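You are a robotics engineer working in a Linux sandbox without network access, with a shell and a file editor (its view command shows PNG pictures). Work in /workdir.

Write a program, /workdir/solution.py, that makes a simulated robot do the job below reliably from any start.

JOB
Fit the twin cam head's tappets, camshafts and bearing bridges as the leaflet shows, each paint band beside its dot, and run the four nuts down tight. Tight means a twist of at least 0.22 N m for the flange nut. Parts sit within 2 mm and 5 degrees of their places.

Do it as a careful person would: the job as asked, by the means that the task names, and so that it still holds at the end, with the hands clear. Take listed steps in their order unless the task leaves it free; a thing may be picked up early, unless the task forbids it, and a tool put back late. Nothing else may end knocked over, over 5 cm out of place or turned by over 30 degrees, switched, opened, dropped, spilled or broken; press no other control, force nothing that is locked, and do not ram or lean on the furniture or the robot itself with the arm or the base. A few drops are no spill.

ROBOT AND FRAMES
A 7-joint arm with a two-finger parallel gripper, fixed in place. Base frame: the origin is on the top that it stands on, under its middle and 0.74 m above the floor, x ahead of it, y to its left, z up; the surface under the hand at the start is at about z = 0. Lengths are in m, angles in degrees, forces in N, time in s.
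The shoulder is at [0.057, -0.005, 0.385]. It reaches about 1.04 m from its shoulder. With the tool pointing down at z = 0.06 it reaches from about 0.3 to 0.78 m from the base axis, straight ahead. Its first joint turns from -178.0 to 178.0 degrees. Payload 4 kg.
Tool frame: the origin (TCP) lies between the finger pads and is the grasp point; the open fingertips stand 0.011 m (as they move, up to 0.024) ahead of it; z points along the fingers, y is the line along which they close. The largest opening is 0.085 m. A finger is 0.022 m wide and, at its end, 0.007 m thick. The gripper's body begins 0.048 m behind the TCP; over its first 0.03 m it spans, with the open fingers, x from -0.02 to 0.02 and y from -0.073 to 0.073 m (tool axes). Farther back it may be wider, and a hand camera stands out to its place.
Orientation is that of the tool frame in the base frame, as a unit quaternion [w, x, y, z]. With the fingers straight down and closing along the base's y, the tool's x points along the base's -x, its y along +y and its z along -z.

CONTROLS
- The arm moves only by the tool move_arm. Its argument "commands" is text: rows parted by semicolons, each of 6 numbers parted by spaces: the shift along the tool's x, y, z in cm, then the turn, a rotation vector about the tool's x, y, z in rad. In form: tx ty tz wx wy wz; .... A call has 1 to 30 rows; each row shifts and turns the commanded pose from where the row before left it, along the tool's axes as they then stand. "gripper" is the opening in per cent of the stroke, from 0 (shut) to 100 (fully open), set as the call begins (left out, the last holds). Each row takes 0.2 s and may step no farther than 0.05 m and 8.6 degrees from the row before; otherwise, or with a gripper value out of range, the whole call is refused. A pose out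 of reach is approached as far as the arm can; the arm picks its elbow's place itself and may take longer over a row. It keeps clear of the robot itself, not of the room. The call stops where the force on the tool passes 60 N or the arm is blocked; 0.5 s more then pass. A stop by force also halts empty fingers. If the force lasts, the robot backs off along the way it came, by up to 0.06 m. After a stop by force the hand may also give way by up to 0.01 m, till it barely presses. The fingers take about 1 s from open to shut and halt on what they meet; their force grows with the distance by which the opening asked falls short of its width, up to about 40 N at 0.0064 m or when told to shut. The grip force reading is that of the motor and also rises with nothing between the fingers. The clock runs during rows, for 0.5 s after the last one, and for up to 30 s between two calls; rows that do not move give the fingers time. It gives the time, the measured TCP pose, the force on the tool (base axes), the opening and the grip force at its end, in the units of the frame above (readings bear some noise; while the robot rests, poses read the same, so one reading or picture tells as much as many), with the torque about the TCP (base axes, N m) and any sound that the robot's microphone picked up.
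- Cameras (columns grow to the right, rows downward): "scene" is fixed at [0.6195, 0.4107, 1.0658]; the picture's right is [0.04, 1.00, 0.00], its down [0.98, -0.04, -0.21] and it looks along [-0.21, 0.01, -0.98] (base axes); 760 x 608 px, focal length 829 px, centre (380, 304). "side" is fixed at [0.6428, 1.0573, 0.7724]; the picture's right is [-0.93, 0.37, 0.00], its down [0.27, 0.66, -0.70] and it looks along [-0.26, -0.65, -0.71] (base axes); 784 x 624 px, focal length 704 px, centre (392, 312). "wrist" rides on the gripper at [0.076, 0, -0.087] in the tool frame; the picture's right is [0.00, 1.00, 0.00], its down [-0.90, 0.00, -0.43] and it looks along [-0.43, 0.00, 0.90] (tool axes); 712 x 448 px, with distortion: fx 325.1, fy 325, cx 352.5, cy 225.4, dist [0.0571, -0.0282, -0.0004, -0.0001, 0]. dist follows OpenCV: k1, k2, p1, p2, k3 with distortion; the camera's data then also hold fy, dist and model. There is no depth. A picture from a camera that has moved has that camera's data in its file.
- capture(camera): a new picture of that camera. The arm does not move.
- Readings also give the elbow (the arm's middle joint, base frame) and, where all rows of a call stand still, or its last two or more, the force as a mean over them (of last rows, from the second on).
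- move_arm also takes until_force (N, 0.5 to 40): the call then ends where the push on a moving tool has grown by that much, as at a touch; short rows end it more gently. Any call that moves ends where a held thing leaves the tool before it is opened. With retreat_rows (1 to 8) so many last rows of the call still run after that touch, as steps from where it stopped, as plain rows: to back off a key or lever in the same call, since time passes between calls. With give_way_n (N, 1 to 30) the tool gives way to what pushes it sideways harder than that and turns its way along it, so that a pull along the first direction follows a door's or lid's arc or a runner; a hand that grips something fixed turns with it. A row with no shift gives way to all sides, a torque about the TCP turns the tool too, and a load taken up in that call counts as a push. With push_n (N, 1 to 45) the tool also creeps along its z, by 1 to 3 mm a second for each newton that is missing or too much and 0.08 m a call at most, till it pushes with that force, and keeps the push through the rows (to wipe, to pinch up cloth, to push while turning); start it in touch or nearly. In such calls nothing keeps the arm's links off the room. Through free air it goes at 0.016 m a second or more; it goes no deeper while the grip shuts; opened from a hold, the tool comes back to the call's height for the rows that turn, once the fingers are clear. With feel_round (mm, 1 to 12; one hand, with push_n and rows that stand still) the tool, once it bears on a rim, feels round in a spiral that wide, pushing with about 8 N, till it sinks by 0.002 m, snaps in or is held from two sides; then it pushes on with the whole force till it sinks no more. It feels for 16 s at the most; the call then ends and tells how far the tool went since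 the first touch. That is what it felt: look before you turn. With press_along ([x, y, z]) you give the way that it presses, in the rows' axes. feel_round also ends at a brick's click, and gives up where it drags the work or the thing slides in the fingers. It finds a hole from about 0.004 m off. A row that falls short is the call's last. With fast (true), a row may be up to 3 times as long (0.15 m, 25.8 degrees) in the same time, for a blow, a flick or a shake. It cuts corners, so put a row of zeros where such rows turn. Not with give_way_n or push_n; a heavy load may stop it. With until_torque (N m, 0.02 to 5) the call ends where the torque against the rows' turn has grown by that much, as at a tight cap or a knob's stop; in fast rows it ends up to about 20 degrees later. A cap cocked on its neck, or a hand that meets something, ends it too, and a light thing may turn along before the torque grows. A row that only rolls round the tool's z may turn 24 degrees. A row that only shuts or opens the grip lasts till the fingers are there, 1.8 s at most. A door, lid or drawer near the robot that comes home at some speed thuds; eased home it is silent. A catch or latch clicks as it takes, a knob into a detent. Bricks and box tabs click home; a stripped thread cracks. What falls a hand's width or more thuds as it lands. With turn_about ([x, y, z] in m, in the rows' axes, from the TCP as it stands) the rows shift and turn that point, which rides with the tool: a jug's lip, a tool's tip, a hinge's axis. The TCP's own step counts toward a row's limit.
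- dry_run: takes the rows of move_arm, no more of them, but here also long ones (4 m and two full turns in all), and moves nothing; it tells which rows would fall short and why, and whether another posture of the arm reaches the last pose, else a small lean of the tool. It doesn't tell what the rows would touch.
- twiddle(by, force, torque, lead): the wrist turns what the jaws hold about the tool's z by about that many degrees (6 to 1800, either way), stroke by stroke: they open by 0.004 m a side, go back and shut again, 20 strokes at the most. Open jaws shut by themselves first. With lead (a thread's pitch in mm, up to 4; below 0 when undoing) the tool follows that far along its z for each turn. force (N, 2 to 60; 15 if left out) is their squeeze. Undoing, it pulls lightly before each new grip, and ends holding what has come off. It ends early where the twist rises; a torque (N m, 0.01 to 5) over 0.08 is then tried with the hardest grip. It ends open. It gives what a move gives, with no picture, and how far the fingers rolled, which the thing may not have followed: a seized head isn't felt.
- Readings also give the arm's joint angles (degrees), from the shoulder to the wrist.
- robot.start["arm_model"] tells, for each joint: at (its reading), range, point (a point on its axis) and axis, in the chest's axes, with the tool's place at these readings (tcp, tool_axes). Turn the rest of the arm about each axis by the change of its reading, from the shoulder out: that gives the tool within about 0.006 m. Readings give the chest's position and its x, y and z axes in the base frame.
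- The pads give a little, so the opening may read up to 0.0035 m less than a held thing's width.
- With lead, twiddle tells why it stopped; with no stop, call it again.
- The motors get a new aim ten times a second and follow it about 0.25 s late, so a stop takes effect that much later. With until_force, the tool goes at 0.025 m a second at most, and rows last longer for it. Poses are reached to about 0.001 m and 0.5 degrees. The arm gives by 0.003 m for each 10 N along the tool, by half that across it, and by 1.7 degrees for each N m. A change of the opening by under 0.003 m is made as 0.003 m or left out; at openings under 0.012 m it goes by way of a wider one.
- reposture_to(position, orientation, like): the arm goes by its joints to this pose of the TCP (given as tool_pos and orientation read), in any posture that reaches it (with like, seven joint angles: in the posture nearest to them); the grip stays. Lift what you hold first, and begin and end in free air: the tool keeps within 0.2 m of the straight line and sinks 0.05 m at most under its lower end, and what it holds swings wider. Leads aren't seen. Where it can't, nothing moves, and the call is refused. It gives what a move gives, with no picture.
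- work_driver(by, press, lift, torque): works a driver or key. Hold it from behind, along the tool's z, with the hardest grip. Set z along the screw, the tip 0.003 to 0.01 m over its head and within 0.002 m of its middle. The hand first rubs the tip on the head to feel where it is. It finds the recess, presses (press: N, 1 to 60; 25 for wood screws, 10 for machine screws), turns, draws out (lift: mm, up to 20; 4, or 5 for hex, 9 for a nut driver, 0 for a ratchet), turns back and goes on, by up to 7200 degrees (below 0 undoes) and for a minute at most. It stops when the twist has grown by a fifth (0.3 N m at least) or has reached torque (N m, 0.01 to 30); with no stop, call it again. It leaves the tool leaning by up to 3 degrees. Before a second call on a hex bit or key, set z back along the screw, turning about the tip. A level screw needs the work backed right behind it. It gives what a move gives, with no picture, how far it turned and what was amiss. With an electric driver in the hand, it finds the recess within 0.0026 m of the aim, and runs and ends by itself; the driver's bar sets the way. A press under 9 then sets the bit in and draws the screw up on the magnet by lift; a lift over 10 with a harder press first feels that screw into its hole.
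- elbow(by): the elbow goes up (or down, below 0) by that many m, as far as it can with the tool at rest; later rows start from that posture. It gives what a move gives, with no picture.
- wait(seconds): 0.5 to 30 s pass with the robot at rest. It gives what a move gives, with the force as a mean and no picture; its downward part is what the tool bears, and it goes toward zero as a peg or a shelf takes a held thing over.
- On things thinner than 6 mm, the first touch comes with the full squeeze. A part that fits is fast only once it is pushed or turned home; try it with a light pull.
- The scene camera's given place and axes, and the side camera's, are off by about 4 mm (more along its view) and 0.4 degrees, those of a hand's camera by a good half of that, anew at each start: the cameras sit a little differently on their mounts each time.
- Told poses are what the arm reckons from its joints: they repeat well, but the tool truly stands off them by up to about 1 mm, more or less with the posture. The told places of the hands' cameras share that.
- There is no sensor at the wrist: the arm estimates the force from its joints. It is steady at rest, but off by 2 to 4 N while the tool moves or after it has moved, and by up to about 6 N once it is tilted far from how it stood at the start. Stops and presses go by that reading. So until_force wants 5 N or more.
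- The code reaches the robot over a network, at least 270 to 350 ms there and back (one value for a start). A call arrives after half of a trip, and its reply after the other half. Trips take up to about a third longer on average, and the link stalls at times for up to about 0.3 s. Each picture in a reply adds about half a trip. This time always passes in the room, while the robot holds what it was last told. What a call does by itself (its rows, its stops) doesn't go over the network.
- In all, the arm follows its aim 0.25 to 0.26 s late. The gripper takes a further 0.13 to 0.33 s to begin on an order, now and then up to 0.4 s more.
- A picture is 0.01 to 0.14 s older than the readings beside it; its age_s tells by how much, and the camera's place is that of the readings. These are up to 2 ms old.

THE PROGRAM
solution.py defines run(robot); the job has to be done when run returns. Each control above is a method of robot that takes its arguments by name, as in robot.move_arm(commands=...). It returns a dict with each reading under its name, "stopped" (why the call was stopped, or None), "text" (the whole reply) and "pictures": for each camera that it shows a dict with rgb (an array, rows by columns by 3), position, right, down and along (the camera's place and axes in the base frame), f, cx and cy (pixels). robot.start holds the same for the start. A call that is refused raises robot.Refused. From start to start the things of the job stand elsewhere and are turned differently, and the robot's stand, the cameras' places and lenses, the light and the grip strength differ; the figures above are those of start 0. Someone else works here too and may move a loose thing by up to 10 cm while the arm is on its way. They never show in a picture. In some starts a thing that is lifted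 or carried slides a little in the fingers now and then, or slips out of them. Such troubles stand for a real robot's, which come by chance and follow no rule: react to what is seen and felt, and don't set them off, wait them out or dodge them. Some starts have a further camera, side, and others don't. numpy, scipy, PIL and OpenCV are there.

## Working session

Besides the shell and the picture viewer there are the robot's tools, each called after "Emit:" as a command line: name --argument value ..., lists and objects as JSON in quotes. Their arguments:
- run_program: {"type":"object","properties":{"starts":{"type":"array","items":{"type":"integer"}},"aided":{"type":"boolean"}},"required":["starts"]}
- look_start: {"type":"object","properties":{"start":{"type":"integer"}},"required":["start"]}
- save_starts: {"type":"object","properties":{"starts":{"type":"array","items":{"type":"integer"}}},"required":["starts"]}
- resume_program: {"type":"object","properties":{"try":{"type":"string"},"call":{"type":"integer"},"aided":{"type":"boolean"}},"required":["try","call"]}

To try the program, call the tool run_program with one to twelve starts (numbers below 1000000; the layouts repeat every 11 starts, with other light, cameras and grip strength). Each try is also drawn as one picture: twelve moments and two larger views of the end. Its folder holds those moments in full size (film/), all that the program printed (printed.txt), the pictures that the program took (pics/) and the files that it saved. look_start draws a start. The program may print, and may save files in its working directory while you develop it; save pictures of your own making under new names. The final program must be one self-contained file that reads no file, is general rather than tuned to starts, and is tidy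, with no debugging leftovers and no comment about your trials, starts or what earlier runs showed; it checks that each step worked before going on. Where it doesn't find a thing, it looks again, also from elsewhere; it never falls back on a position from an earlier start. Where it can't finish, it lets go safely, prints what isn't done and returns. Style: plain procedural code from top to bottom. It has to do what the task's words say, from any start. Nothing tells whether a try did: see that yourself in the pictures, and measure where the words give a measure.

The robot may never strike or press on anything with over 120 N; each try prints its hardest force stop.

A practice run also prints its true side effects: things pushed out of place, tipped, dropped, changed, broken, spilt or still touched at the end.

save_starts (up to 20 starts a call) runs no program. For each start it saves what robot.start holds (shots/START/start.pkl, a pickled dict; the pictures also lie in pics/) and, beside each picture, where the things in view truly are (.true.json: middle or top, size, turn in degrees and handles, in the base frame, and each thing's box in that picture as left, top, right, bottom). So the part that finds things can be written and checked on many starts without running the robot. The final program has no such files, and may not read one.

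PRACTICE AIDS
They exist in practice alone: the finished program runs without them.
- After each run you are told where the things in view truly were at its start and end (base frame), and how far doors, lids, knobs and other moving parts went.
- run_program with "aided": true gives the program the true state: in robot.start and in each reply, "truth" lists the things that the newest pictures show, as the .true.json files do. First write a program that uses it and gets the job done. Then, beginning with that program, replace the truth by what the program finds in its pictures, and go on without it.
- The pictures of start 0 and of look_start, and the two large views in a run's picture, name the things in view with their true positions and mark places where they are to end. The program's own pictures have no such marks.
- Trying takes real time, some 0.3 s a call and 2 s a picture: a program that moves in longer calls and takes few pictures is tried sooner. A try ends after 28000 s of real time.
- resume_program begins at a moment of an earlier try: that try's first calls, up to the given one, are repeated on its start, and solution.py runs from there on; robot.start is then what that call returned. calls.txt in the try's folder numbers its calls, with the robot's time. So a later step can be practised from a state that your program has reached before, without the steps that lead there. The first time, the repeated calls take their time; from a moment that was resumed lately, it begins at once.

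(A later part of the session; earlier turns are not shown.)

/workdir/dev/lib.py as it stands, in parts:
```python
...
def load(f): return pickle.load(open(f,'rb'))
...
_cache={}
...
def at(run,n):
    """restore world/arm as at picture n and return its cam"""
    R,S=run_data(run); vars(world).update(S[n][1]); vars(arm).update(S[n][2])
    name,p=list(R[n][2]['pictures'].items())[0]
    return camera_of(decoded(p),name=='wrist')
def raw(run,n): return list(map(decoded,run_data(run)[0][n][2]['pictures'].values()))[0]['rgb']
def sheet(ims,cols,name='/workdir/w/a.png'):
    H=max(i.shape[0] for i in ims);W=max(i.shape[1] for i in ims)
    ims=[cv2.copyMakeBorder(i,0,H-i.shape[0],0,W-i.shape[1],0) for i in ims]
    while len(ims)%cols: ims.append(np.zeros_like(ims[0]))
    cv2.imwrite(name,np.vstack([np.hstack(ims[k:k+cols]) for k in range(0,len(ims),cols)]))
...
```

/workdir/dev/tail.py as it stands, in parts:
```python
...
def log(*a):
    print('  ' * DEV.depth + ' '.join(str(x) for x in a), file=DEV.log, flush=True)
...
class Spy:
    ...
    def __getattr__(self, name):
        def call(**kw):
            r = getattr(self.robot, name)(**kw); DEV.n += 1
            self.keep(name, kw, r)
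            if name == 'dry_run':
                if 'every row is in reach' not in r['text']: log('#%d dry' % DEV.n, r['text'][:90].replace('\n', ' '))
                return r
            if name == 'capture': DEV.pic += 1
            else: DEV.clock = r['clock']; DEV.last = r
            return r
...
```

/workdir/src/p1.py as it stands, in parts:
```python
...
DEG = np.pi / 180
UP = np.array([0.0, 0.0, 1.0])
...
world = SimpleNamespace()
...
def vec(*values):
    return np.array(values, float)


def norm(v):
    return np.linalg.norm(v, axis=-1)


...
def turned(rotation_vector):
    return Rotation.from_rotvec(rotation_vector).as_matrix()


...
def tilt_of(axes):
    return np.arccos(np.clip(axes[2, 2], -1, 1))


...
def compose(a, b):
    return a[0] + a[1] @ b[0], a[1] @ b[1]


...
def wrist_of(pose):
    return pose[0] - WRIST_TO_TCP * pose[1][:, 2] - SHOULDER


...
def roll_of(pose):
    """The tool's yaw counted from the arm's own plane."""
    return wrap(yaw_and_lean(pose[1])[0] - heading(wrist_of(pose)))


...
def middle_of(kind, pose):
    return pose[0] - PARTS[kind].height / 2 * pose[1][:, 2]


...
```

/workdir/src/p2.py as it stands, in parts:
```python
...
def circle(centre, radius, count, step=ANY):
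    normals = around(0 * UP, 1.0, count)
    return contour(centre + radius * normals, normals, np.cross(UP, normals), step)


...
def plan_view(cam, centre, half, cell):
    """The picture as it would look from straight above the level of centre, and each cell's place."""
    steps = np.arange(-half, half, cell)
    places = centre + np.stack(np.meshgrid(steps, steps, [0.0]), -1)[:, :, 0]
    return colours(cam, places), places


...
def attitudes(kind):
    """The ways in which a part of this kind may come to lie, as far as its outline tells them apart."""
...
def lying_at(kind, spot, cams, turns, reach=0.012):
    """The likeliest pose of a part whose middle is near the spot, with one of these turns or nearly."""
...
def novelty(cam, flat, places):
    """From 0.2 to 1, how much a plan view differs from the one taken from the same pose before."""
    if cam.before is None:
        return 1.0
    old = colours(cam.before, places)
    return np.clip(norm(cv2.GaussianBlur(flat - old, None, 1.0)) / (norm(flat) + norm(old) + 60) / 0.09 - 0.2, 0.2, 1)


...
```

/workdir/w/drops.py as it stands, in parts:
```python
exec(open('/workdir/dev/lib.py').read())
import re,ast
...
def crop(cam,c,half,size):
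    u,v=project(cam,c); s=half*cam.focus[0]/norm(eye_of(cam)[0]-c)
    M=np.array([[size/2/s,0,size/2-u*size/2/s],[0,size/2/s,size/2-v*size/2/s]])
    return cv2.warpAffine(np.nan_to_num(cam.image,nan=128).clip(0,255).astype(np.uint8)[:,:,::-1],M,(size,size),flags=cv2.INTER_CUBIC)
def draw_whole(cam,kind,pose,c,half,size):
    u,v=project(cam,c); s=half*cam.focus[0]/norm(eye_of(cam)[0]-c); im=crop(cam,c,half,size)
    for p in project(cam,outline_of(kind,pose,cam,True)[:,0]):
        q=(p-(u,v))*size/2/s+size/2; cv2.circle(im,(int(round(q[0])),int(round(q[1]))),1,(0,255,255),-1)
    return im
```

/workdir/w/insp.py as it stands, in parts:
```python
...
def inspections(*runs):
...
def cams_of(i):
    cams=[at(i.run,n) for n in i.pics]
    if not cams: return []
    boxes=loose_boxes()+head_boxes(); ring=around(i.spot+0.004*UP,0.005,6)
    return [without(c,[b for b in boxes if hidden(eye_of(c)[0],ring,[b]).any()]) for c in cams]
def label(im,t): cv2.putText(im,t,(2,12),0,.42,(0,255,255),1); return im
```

```bash
cd /workdir && for r in 017_start24 016_start13 016_start4 017_start26 017_start28 017_start29 016_start8 016_start10; do echo $r; awk '/fit_part inlet camshaft/{f=1} f&&/ dry /{c++} f&&/plan_for/{print c, $0; exit}' runs/$r/log.txt | cut -c1-200; done; diff <(sed -n '/^def grips_of/,/^def turns_of/p' w/src_v19/p3.py) <(sed -n '/^def grips_of/,/^def turns_of/p' src/p3.py); sed -n '/^def plan_for/,/^def [a-z]*(.*):$/p' w/src_v19/p3.py | head -50; grep -n "camshaft':" w/src_v19/p1.py;  grep -n "plan_for" runs/021_start2/log.txt | sed -n 14,30p | cut -c1-200
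```

```text
017_start24
25   < plan_for  {grip=<[ 8.  -2.6 16.6] y180.0 l[ 0. -9.]> take=<[ 43.3 263.8  32. ] y167.5> put=<[ 0. 28. 86.] y0.0>}
016_start13
25   < plan_for  {grip=<[ 8.  -2.6 16.6] y180.0 l[ 0. -9.]> take=<[ 43.1 264.   32. ] y172.2> put=<[ 0. 28. 86.] y0.0>}
016_start4
   < plan_for  {grip=<[ 8.   0.  16.8] y180.0 l[0. 0.]> take=<[ 20.9 280.9  32. ] y-170.4> put=<[ 0. 28. 86.] y0.0>}
017_start26
   < plan_for  {grip=<[ 8.   0.  16.8] y180.0 l[0. 0.]> take=<[ 20.1 281.   32. ] y-171.8> put=<[ 0. 28. 86.] y0.0>}
017_start28
   < plan_for  {grip=<[ 8.   0.  16.8] y180.0 l[0. 0.]> take=<[ 36.  322.9  32. ] y165.7> put=<[ 0. 28. 86.] y0.0>}
017_start29
9   < plan_for  {grip=<[ 9.2 -0.9 16.7] y-179.9 l[ 3. -3.]> take=<[-16.  270.6  32. ] y178.2> put=<[ 0. 28. 86.] y0.0>}
016_start8
016_start10
2c2
<     """Poses of the tool in a part's own frame, each with the price of its lean."""
---
>     """Poses of the tool in an upright part's own frame, each with the price of its lean."""
8c8
<                 bite = part.bite - (0 if shaft else 0.004 * abs(np.tan(pitch)))
---
>                 corner = (0.004 if kind == 'nut' else 0.011) * abs(np.sin(pitch)) + 0.017 * abs(np.sin(roll))
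10c10,11
<                 position = vec(0.008 * shaft, 0, -bite) - tip_length(part.width) * axes[:, 2]
---
>                 depth = (part.bite - corner) / np.cos(roll)
>                 position = vec(0.008 * shaft, 0, -depth) - tip_length(part.width) * axes[:, 2]
def plan_for(thing, place):
    """The cheapest way to take the thing and set it at the place on the head, or None."""
    kind = thing.kind
    others = [part for other in world.loose if other is not thing for part in part_boxes(other.kind, other.pose)]
    clutter, deck = top_points(others + world.driver + head_boxes()), top_points(deck_boxes(world.head))
    symmetry = {'tappet': 24, 'nut': 6, 'bridge': 2, 'camshaft': 1}[PARTS[kind].shape]
    places = turns_of(place, 24 if kind == 'nut' else symmetry)
    options, now = [], wrist_roll()
    for grip, price in grips_of(kind):
        takes = [(pose, compose(pose, grip)) for pose in turns_of(thing.pose, symmetry)]
        takes = [(pose, tool, roll_of(tool)) for pose, tool in takes if workable(tool)]
        puts = [(pose, compose(world.head, compose(pose, grip))) for pose in places] if takes else []
        for put, tool in puts:
            if workable(tool):
                view = max(put[0][:2] @ (tool[1][:, 0] @ world.head[1])[:2], 0.0)
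                roll = roll_of(tool)
                options += [(price + 25 * view + 0.5 * (abs(first - now) + abs(roll - first)),
                             grip, take, take_tool, put, tool) for take, take_tool, first in takes]
    rooms, refused = {}, set()
    for least in (0.004, 0.002, 0.0005):
        for _, grip, take, take_tool, put, put_tool in sorted(options, key=lambda option: option[0]):
            ends = put_tool, take_tool
            for tool, gap, points in zip(ends, (PARTS[kind].width + RELEASE, opening(kind)), (deck, clutter)):
                if id(tool) not in rooms:
                    rooms[id(tool)] = room_at(tool, gap, points)
            if any(rooms[id(tool)] < least or id(tool) in refused for tool in ends):
                continue
            refused.update(id(tool) for tool in ends if not feasible(aloft(tool), raised(tool, -0.005)))
            if not any(id(tool) in refused for tool in ends):
                return SimpleNamespace(grip=grip, take=take, put=put)
    return None


# ---------------------------------------------------------------- picking and placing

def holding():
52:    'inlet camshaft': Part('camshaft', 'green', 0.020, 0.032, 0.007, 0.008, 0.014, 0.0025),
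53:    'exhaust camshaft': Part('camshaft', 'green', 0.020, 0.032, 0.007, 0.008, 0.014, 0.0025),
1719:  < plan_for  {grip=<[0.  0.  6.3] y0.0 tilt180 to0> take=<[687.6 267.4  29. ] y35.9> put=<[-75.  28.  70.] y0.0>}
2090:  < plan_for  None
2936:  < plan_for  None
4144:  < plan_for  None
5102:  < plan_for  {grip=<[ 8.  -4.5  8.9] y180.0 l[  0. -27.]> take=<[ 44.  263.1  36. ] y172.2> put=<[ 0. 28. 86.] y0.0>}
5419:  < plan_for  None
6163:  < plan_for  None
6746:  < plan_for  {grip=<[ 9.2 -5.6  9.6] y0.8 l[-2.7 30. ]> take=<[ 45.  262.6  36. ] y172.2 tilt4 to-98> put=<[ 0. 28. 86.] y0.0>}
6822:  < plan_for  None
6885:  < plan_for  None
6948:  < plan_for  None
7011:  < plan_for  None
7074:  < plan_for  None
7137:  < plan_for  None
7200:  < plan_for  None
7266:  < plan_for  {grip=<[8.  0.  3.8] y0.0 tilt180 to0> take=<[ 51.7 319.   32. ] y171.2> put=<[  0. -28.  86.] y0.0>}
7327:  < plan_for  {grip=<[ 8.  -0.6  5.4] y0.0 l[0. 6.]> take=<[ 51.4 318.5  34. ] y172.0 tilt4 to-98> put=<[  0. -28.  86.] y0.0>}
```

```bash
cd /workdir && cat > w/t58.py <<'E'
exec(open('/workdir/dev/lib.py').read())
import re,os
out=[]
for run in sorted(os.listdir('runs')):
    if run[:3] not in ('016','017','019','020','021') or not os.path.exists('runs/%s/replies.pkl'%run): continue
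    pose=None
    with open('runs/%s/replies.pkl'%run,'rb') as h:
        n=-1
        while True:
            try: name,kw,r=pickle.load(h); n+=1
            except EOFError: break
            if 'tool_pos' in r and name!='dry_run':
                w,x,y,z=r['orientation']; pose=vec(*r['tool_pos']),Rotation.from_quat([x,y,z,w]).as_matrix(); joints=r['joint angles']
            if name=='dry_run':
                p=pose
                for row in kw['commands'].split(';'):
                    v=vec(*row.split()); p=compose(p,(v[:3]/100,turned(v[3:])))
                out.append((run,n,p,joints,r['text']))
pickle.dump(out,open('w/dry.pkl','wb')); print(len(out))
E
python3 w/t58.py; python3 - <<'E'
exec(open('/workdir/dev/lib.py').read())
import re,collections
D=load('/workdir/w/dry.pkl')
print([d[4] for d in D if d[0]=='017_start24' and 'body' in d[4]][0])
print([ (d[3]) for d in D if d[0]=='017_start24' and 'body' in d[4]][0],[ (d[3]) for d in D if d[0]=='021_start2' and 'body' in d[4]][0])
im=np.full((700,1400,3),255,np.uint8)
c=collections.Counter()
for run,n,p,j,t in D:
    k='ok' if 'every row' in t else 'body' if 'body' in t else 'joint'+re.search(r'joint (\d)',t).group(1) if 'joint' in t else 'other'
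    c[k]+=1
    w=wrist_of(p); col={'ok':(0,170,0),'body':(0,0,255)}.get(k,(255,0,0))
    if k=='body' and 'another posture' in t: col=(255,0,255)
    cv2.circle(im,(int(norm(w[:2])*1400-300),int(300-w[2]*1400)),2,col,-1) if norm(w[:2])<0.7 else 0
    cv2.circle(im,(int(700+norm(p[0][:2])*1400-250),int(650-(roll_of(p)/DEG+180)*1.7)),2,col,-1)
print(c); cv2.imwrite('/workdir/w/a.png',im)
print(collections.Counter(re.sub(r'-?[\d.]+','N',d[4].split('degrees',1)[-1]) for d in D if 'every' not in d[4]).most_common(8))
E
```

```text
9194
would fall short: row 2 (row 2: the arm would meet the robot's body; short by 0.032 m and 0.0 degrees; no clear posture reaches the last pose from here; it does with the tool turned by [-13.0, -8.0, 0.0] degrees about the base axes)
[58.2, 40.5, 5.5, 110.3, -16.1, 32.8, -51.6] [24.4, 57.6, -9.7, 42.3, 8.2, 80.6, -123.0]
Counter({'body': 4371, 'ok': 4072, 'joint4': 722, 'joint6': 24, 'joint7': 5})
[('; no clear posture reaches the last pose from here; it does with the tool turned by [N, N, N] degrees about the base axes)', 3462), ('; no clear posture reaches the last pose from here)', 1400), ('; another posture of the arm reaches the last pose)', 260)]
```

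View /workdir/w/a.png

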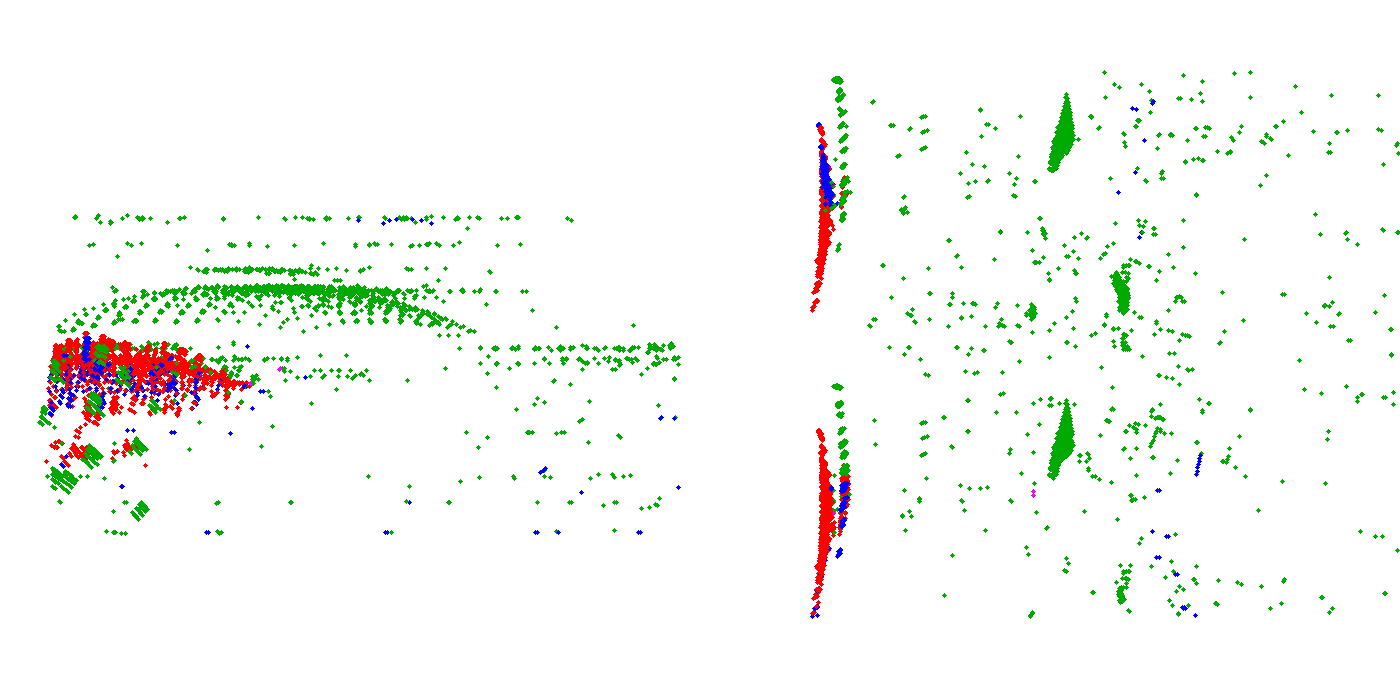

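```bash
cd /workdir && python3 - <<'E'
exec(open('/workdir/dev/lib.py').read())
import re,collections
D=load('/workdir/w/dry.pkl')
S=[(p,'every row' in t,run,t) for run,n,p,j,t in D if ('every row' in t or 'body' in t) and norm(p[0][:2])<0.33 and p[0][2]<0.12]
ok=np.array([s[1] for s in S]); print(len(S),ok.sum())
g=collections.defaultdict(lambda:[0,0])
for p,o,run,t in S: g[(run,tuple((p[0][:2]*50).round().astype(int)*20))][int(o)]+=1
for k,v in sorted(g.items()): print(k[0],[int(x) for x in k[1]],v)
# a sphere on the tool axis against a disc
P=np.array([s[0][0] for s in S]); Z=np.array([s[0][1][:,2] for s in S])
best=[]
for back in np.arange(-0.02,0.16,0.01):
    c=P-back*Z
    for ang in range(0,91,5):
        f=np.cos(ang*DEG)*norm(c[:,:2])+np.sin(ang*DEG)*c[:,2]
        o=np.argsort(f); e=np.cumsum(ok[o])+((~ok).sum()-np.cumsum(~ok[o])); k=e.argmin(); best.append((e[k],round(back,3),ang,round(f[o][k],4)))
print(sorted(best)[:8])
E
python3 -c "
import cv2
a=cv2.imread('/workdir/shots/2/pics/000_scene.png'); import glob
b=[cv2.imread(f) for f in glob.glob('/workdir/shots/2/pics/000_side.png')+glob.glob('/workdir/shots/13/pics/000_side.png')]
import numpy as np
cv2.imwrite('/workdir/w/a.png',np.hstack([a]+[x[:608] for x in b[:1]]))"; ls shots
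```

```text
5566 1197
016_start1 [300, 100] [0, 1]
016_start1 [320, 20] [0, 1]
016_start1 [320, 60] [0, 1]
016_start13 [40, 260] [50, 2]
016_start13 [40, 320] [0, 1]
016_start18 [-20, 260] [4, 0]
016_start18 [-20, 280] [8, 1]
016_start18 [-20, 320] [0, 1]
016_start18 [240, 220] [0, 1]
016_start3 [300, -60] [0, 1]
016_start3 [300, 0] [0, 1]
016_start3 [300, 40] [0, 1]
016_start3 [300, 100] [0, 1]
016_start4 [20, 280] [0, 1]
016_start5 [300, 80] [0, 1]
016_start5 [320, -20] [0, 1]
016_start5 [320, 20] [0, 1]
016_start8 [200, 260] [0, 1]
017_start20 [200, 180] [0, 1]
017_start20 [240, 220] [0, 1]
017_start21 [40, 320] [0, 1]
017_start23 [320, 20] [0, 1]
017_start23 [320, 60] [0, 1]
017_start23 [320, 100] [0, 1]
017_start24 [40, 260] [25, 1]
017_start24 [40, 320] [0, 1]
017_start25 [300, -60] [0, 1]
017_start25 [300, 0] [0, 1]
017_start25 [300, 40] [0, 1]
017_start25 [300, 100] [0, 1]
017_start26 [20, 280] [0, 1]
017_start27 [300, -20] [0, 2]
017_start27 [300, 80] [0, 1]
017_start27 [320, -20] [0, 1]
017_start27 [320, 20] [0, 1]
017_start28 [20, 320] [0, 1]
017_start29 [-20, 280] [14, 2]
017_start29 [-20, 320] [0, 1]
017_start29 [220, 220] [0, 1]
017_start30 [200, 260] [0, 1]
019_start27 [300, 80] [0, 1]
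019_start27 [320, -20] [0, 1]
019_start27 [320, 20] [0, 1]
019_start30 [200, 260] [0, 1]
021_start2 [20, 260] [649, 0]
021_start2 [40, 260] [3431, 35]
021_start2 [40, 280] [24, 64]
021_start2 [40, 320] [0, 2]
021_start4 [0, 280] [23, 0]
021_start4 [20, 280] [141, 5]
021_start9 [200, 180] [0, 5]
021_start9 [240, 140] [0, 894]
021_start9 [240, 160] [0, 145]
021_start9 [240, 220] [0, 1]
[(np.int64(125), np.float64(-0.01), 40, np.float64(0.2322)), (np.int64(150), np.float64(-0.01), 35, np.float64(0.2451)), (np.int64(175), np.float64(-0.01), 30, np.float64(0.2559)), (np.int64(184), np.float64(-0.02), 40, np.float64(0.225)), (np.int64(194), np.float64(-0.01), 25, np.float64(0.265)), (np.int64(199), np.float64(-0.02), 35, np.float64(0.2396)), (np.int64(203), np.float64(-0.02), 45, np.float64(0.2114)), (np.int64(209), np.float64(-0.02), 30, np.float64(0.2512))]
0
1
10
11
12
13
14
15
16
17
18
19
2
3
4
5
6
7
8
9
```

View /workdir/w/a.png

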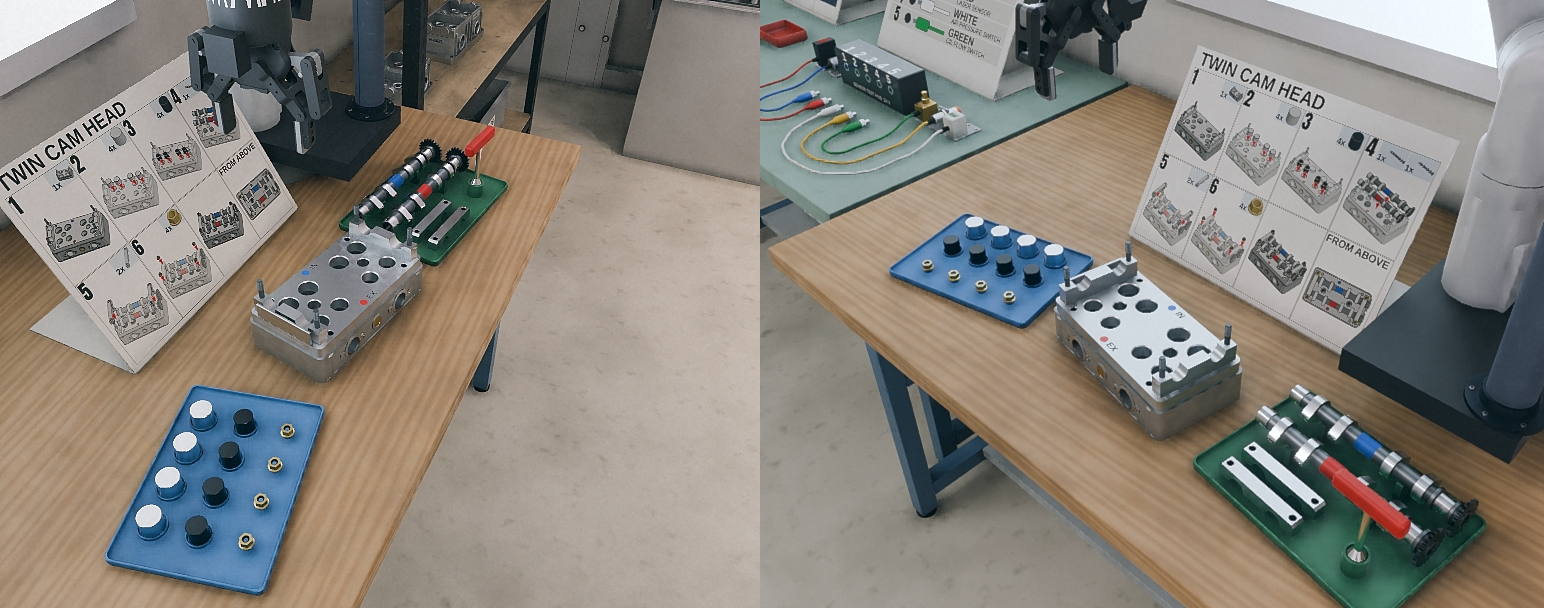

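```bash
cd /workdir && cat >> dev/lib.py <<'E'
def stream(f):
    out=[]
    with open(f,'rb') as h:
        while True:
            try: out.append(pickle.load(h))
            except EOFError: return out
def run_data(run):
    if run not in _cache:
        _cache.clear(); _cache[run]=(stream('/workdir/runs/%s/replies.pkl'%run),{s[0]:s for s in stream('/workdir/runs/%s/states.pkl'%run)})
    return _cache[run]
def truth_at(run,n):
    t=run_data(run)[0][n][2].get('truth',[]); return t['things'] if isinstance(t,dict) else t
E
cat > w/sus.py <<'E'
exec(open('/workdir/w/insp.py').read())
def searches(*runs):
    out=[]
    for run in runs:
        pics=[]; cur=None; second=False; since=None
        for l in open('/workdir/runs/%s/log.txt'%run):
            if '> find_part' in l: count=0
            if '> survey' in l: pics=[]; ins=True; count=globals().get('_c',0)
            m=re.search(r'#(\d+) pic wrist',l)
            if m:
                if cur: cur.after=int(m.group(1)); out.append(cur); cur=None
                pics.append(int(m.group(1)))
            if '< survey' in l: tour=list(pics)
            if '> find_part' in l: first=True
            m=re.search(r'> suspects (.*?) \[pic.*\] \[(.*?)\]',l)
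            if m: cur=SimpleNamespace(run=run,kind=m.group(1),near=vec(*m.group(2).split())/1000,pics=tour,first=first); first=False
    return out
def tour_cams(s):
    cams=[at(s.run,n) for n in s.pics]
    if s.first:
        before=list(world.before)
        for c,b in zip(cams,before): c.before=at(s.run,b)
    at(s.run,s.after); return cams
E
cat > w/t59.py <<'E'
exec(open('/workdir/w/sus.py').read())
import sys
s=[s for s in searches(sys.argv[1]) if s.first][int(sys.argv[2])]
cams=tour_cams(s); print(s.kind,s.pics,s.near)
ims=[]
for c in cams:
    flat,pl=plan_view(c,world.head[0]+0.012*UP,0.65,0.002); nv=novelty(c,flat,pl)
    a=np.nan_to_num(flat).clip(0,255).astype(np.uint8)[:,:,::-1].copy(); a[nv>0.35]=(255,0,255); ims.append(cv2.resize(a,(480,480)))
sheet(ims,3)
E
python3 w/t59.py 021_start0 0
```

```text
inlet tappet [46, 48, 50, 52, 54, 56] [0.3322 0.3814 0.    ]
```

View /workdir/w/a.png

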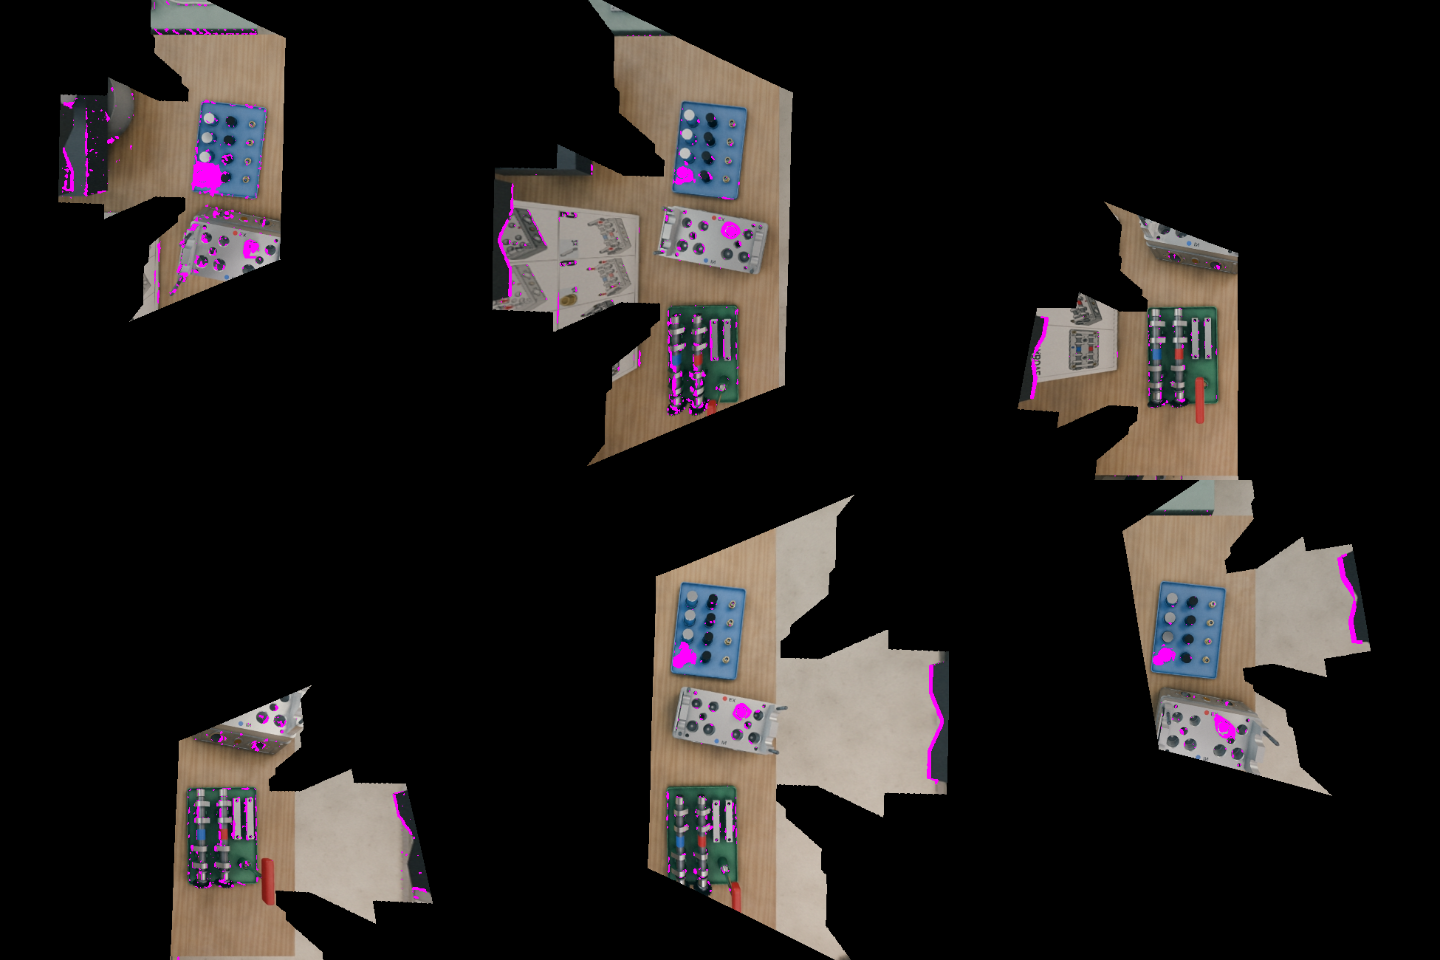

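```bash
cd /workdir && cat > w/t60.py <<'E'
exec(open('/workdir/w/insp.py').read())
import sys
ims=[]
for a in sys.argv[3:]:
    run,n=a.split('#'); run='021_start'+run if '_' not in run else run
    i=[i for i in inspections(run) if i.n==int(n)][0]
    cams=cams_of(i); t0=time.time()
    best=lying_at(i.kind,i.spot,cams,attitudes(i.kind))
    print(a,i.kind,len(cams),'spot',(i.spot*1000).round(),'truth',i.c*1000,i.tilt,'got',(middle_of(i.kind,best.pose)*1000).round(1),round(tilt_of(best.pose[1])/DEG),'s%.2f e%.2f h%.2f'%(best.score,best.edges,best.hue),'%.1fs'%(time.time()-t0))
    for f in (lambda c:crop(c,i.c,float(sys.argv[1]),int(sys.argv[2])),lambda c:draw_whole(c,i.kind,best.pose,i.c,float(sys.argv[1]),int(sys.argv[2]))):
        row=[f(c) for c in cams]; row+=[np.zeros_like(row[0])]*(4-len(row)); label(row[0],a); ims+=row
sheet(ims,8)
E
python3 w/t60.py 0.03 190 0#95 2#84 9#2026 9#2084 0#1254
```

```text
0#95 inlet tappet 4 spot [456. 340.  77.] truth [447. 346.  72.] 118 got [445.4 346.2  76.7] 53 s0.82 e0.55 h0.82 1.5s
2#84 inlet tappet 4 spot [404. 269.  77.] truth [413. 272.  70.] 56 got [401.5 273.2  81. ] 24 s0.70 e0.36 h0.85 1.5s
9#2026 nut 4 spot [434. -91.   5.] truth [ 690. -159.   15.] 0 got [433.7 -88.9   7.8] 82 s0.77 e0.50 h0.66 6.3s
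9#2084 nut 4 spot [435. -91.   6.] truth [ 690. -159.   15.] 0 got [433.3 -90.8   8.7] 99 s0.77 e0.50 h0.68 6.3s
0#1254 nut 4 spot [378. 259.  15.] truth [431. 154.  15.] 0 got [380.2 261.9   5.5] 1 s0.94 e0.74 h0.50 6.3s
```

View /workdir/w/a.png

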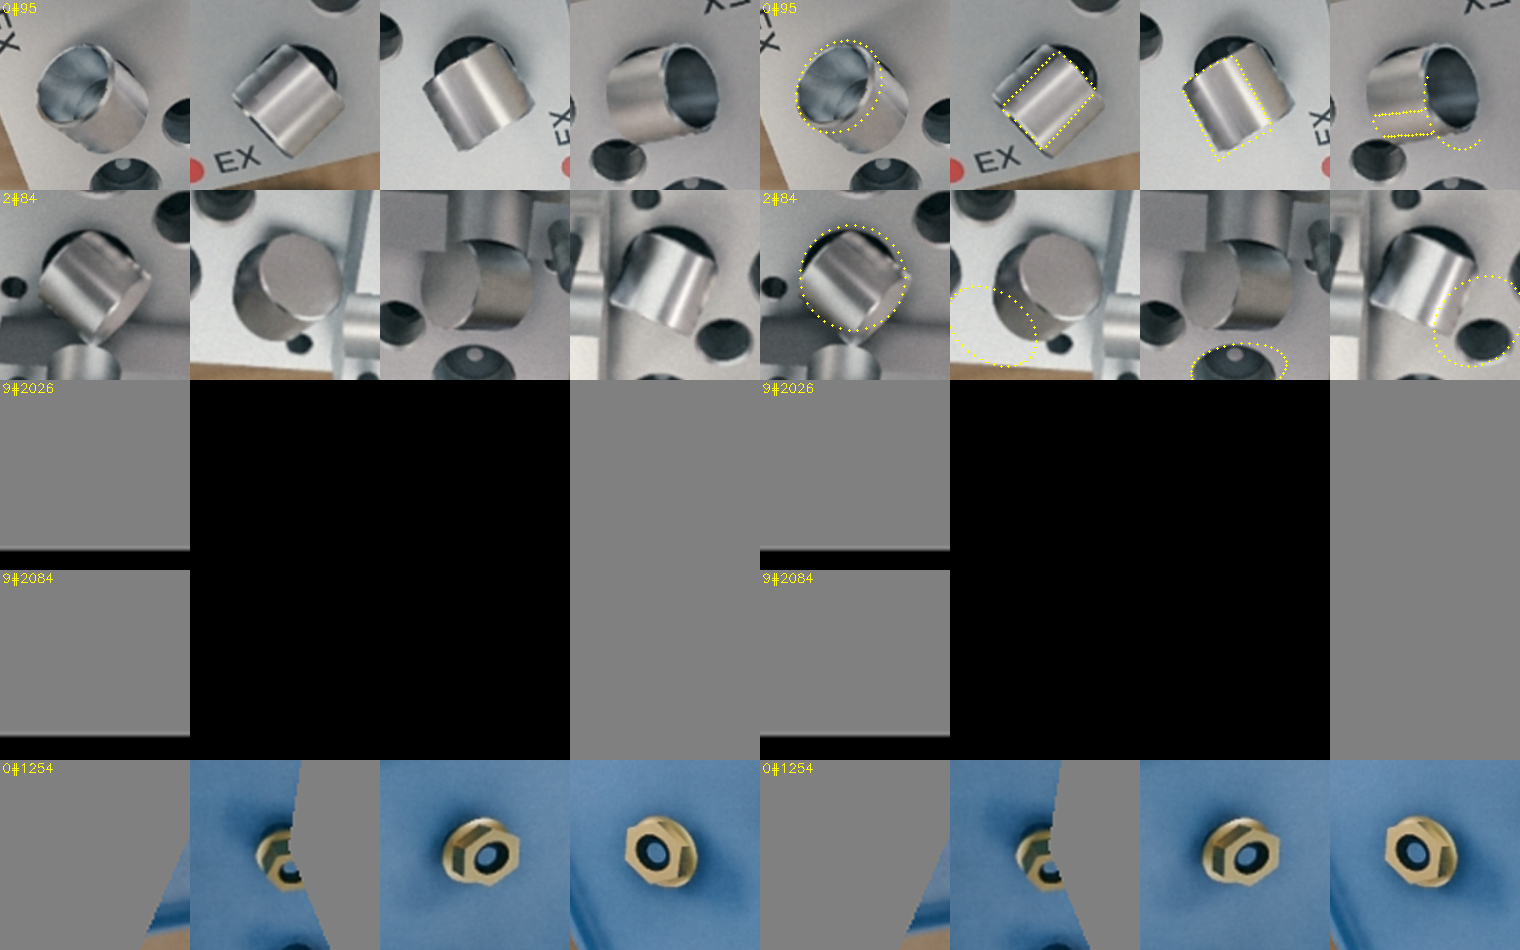

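```bash
cd /workdir && python3 w/t60.py 0.075 190 4#825 9#1712 0#1132 9#1741 9#1831; cp w/a.png w/b.png; python3 w/t60.py 0.14 380 9#144 4#256 2#7627 9#1556 >w/o.txt; cat w/o.txt; python3 - <<'E'
import cv2,numpy as np
a=cv2.imread('/workdir/w/a.png'); cv2.imwrite('/workdir/w/a.png',a[:,1520:])
E
```

```text
4#825 bridge 4 spot [183. 431.  56.] truth [183. 432.  56.] 90 got [201.  442.2  64. ] 152 s0.18 e0.25 h-0.18 35.9s
9#1712 bridge 4 spot [466. 190.  56.] truth [466. 191.  56.] 90 got [465.9 189.3  62.2] 29 s0.18 e0.19 h-0.04 36.0s
0#1132 bridge 4 spot [502. -56.  56.] truth [502. -56.  56.] 90 got [514.6 -75.6  64. ] 90 s0.34 e0.25 h0.24 37.3s
9#1741 bridge 4 spot [242. -57.  10.] truth [316. 251.  14.] 0 got [238.3 -67.4  12.1] 119 s0.77 e0.42 h0.87 36.0s
9#1831 bridge 3 spot [418.  34.  73.] truth [466. 191.  56.] 90 got [429.   34.2  73.6] 12 s0.74 e0.45 h0.72 25.9s
9#144 inlet camshaft 4 spot [244. 143.  32.] truth [237. 148.  34.] 64 got [241.7 143.4  35.2] 10 s0.79 e0.50 h0.70 5.6s
4#256 inlet camshaft 4 spot [198. 280.  32.] truth [176. 291.  58.] 34 got [186.4 280.1  40. ] 14 s0.14 e0.28 h-0.35 5.4s
2#7627 inlet camshaft 4 spot [211. 171.  19.] truth [203. 174.  19.] 28 got [210.7 171.5  19.6] 2 s0.88 e0.59 h0.73 5.5s
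9#1556 inlet camshaft 4 spot [457.  -4.  97.] truth [464.  -4.  98.] 11 got [457.   -3.8  99.3] 1 s0.80 e0.54 h0.65 5.5s
```

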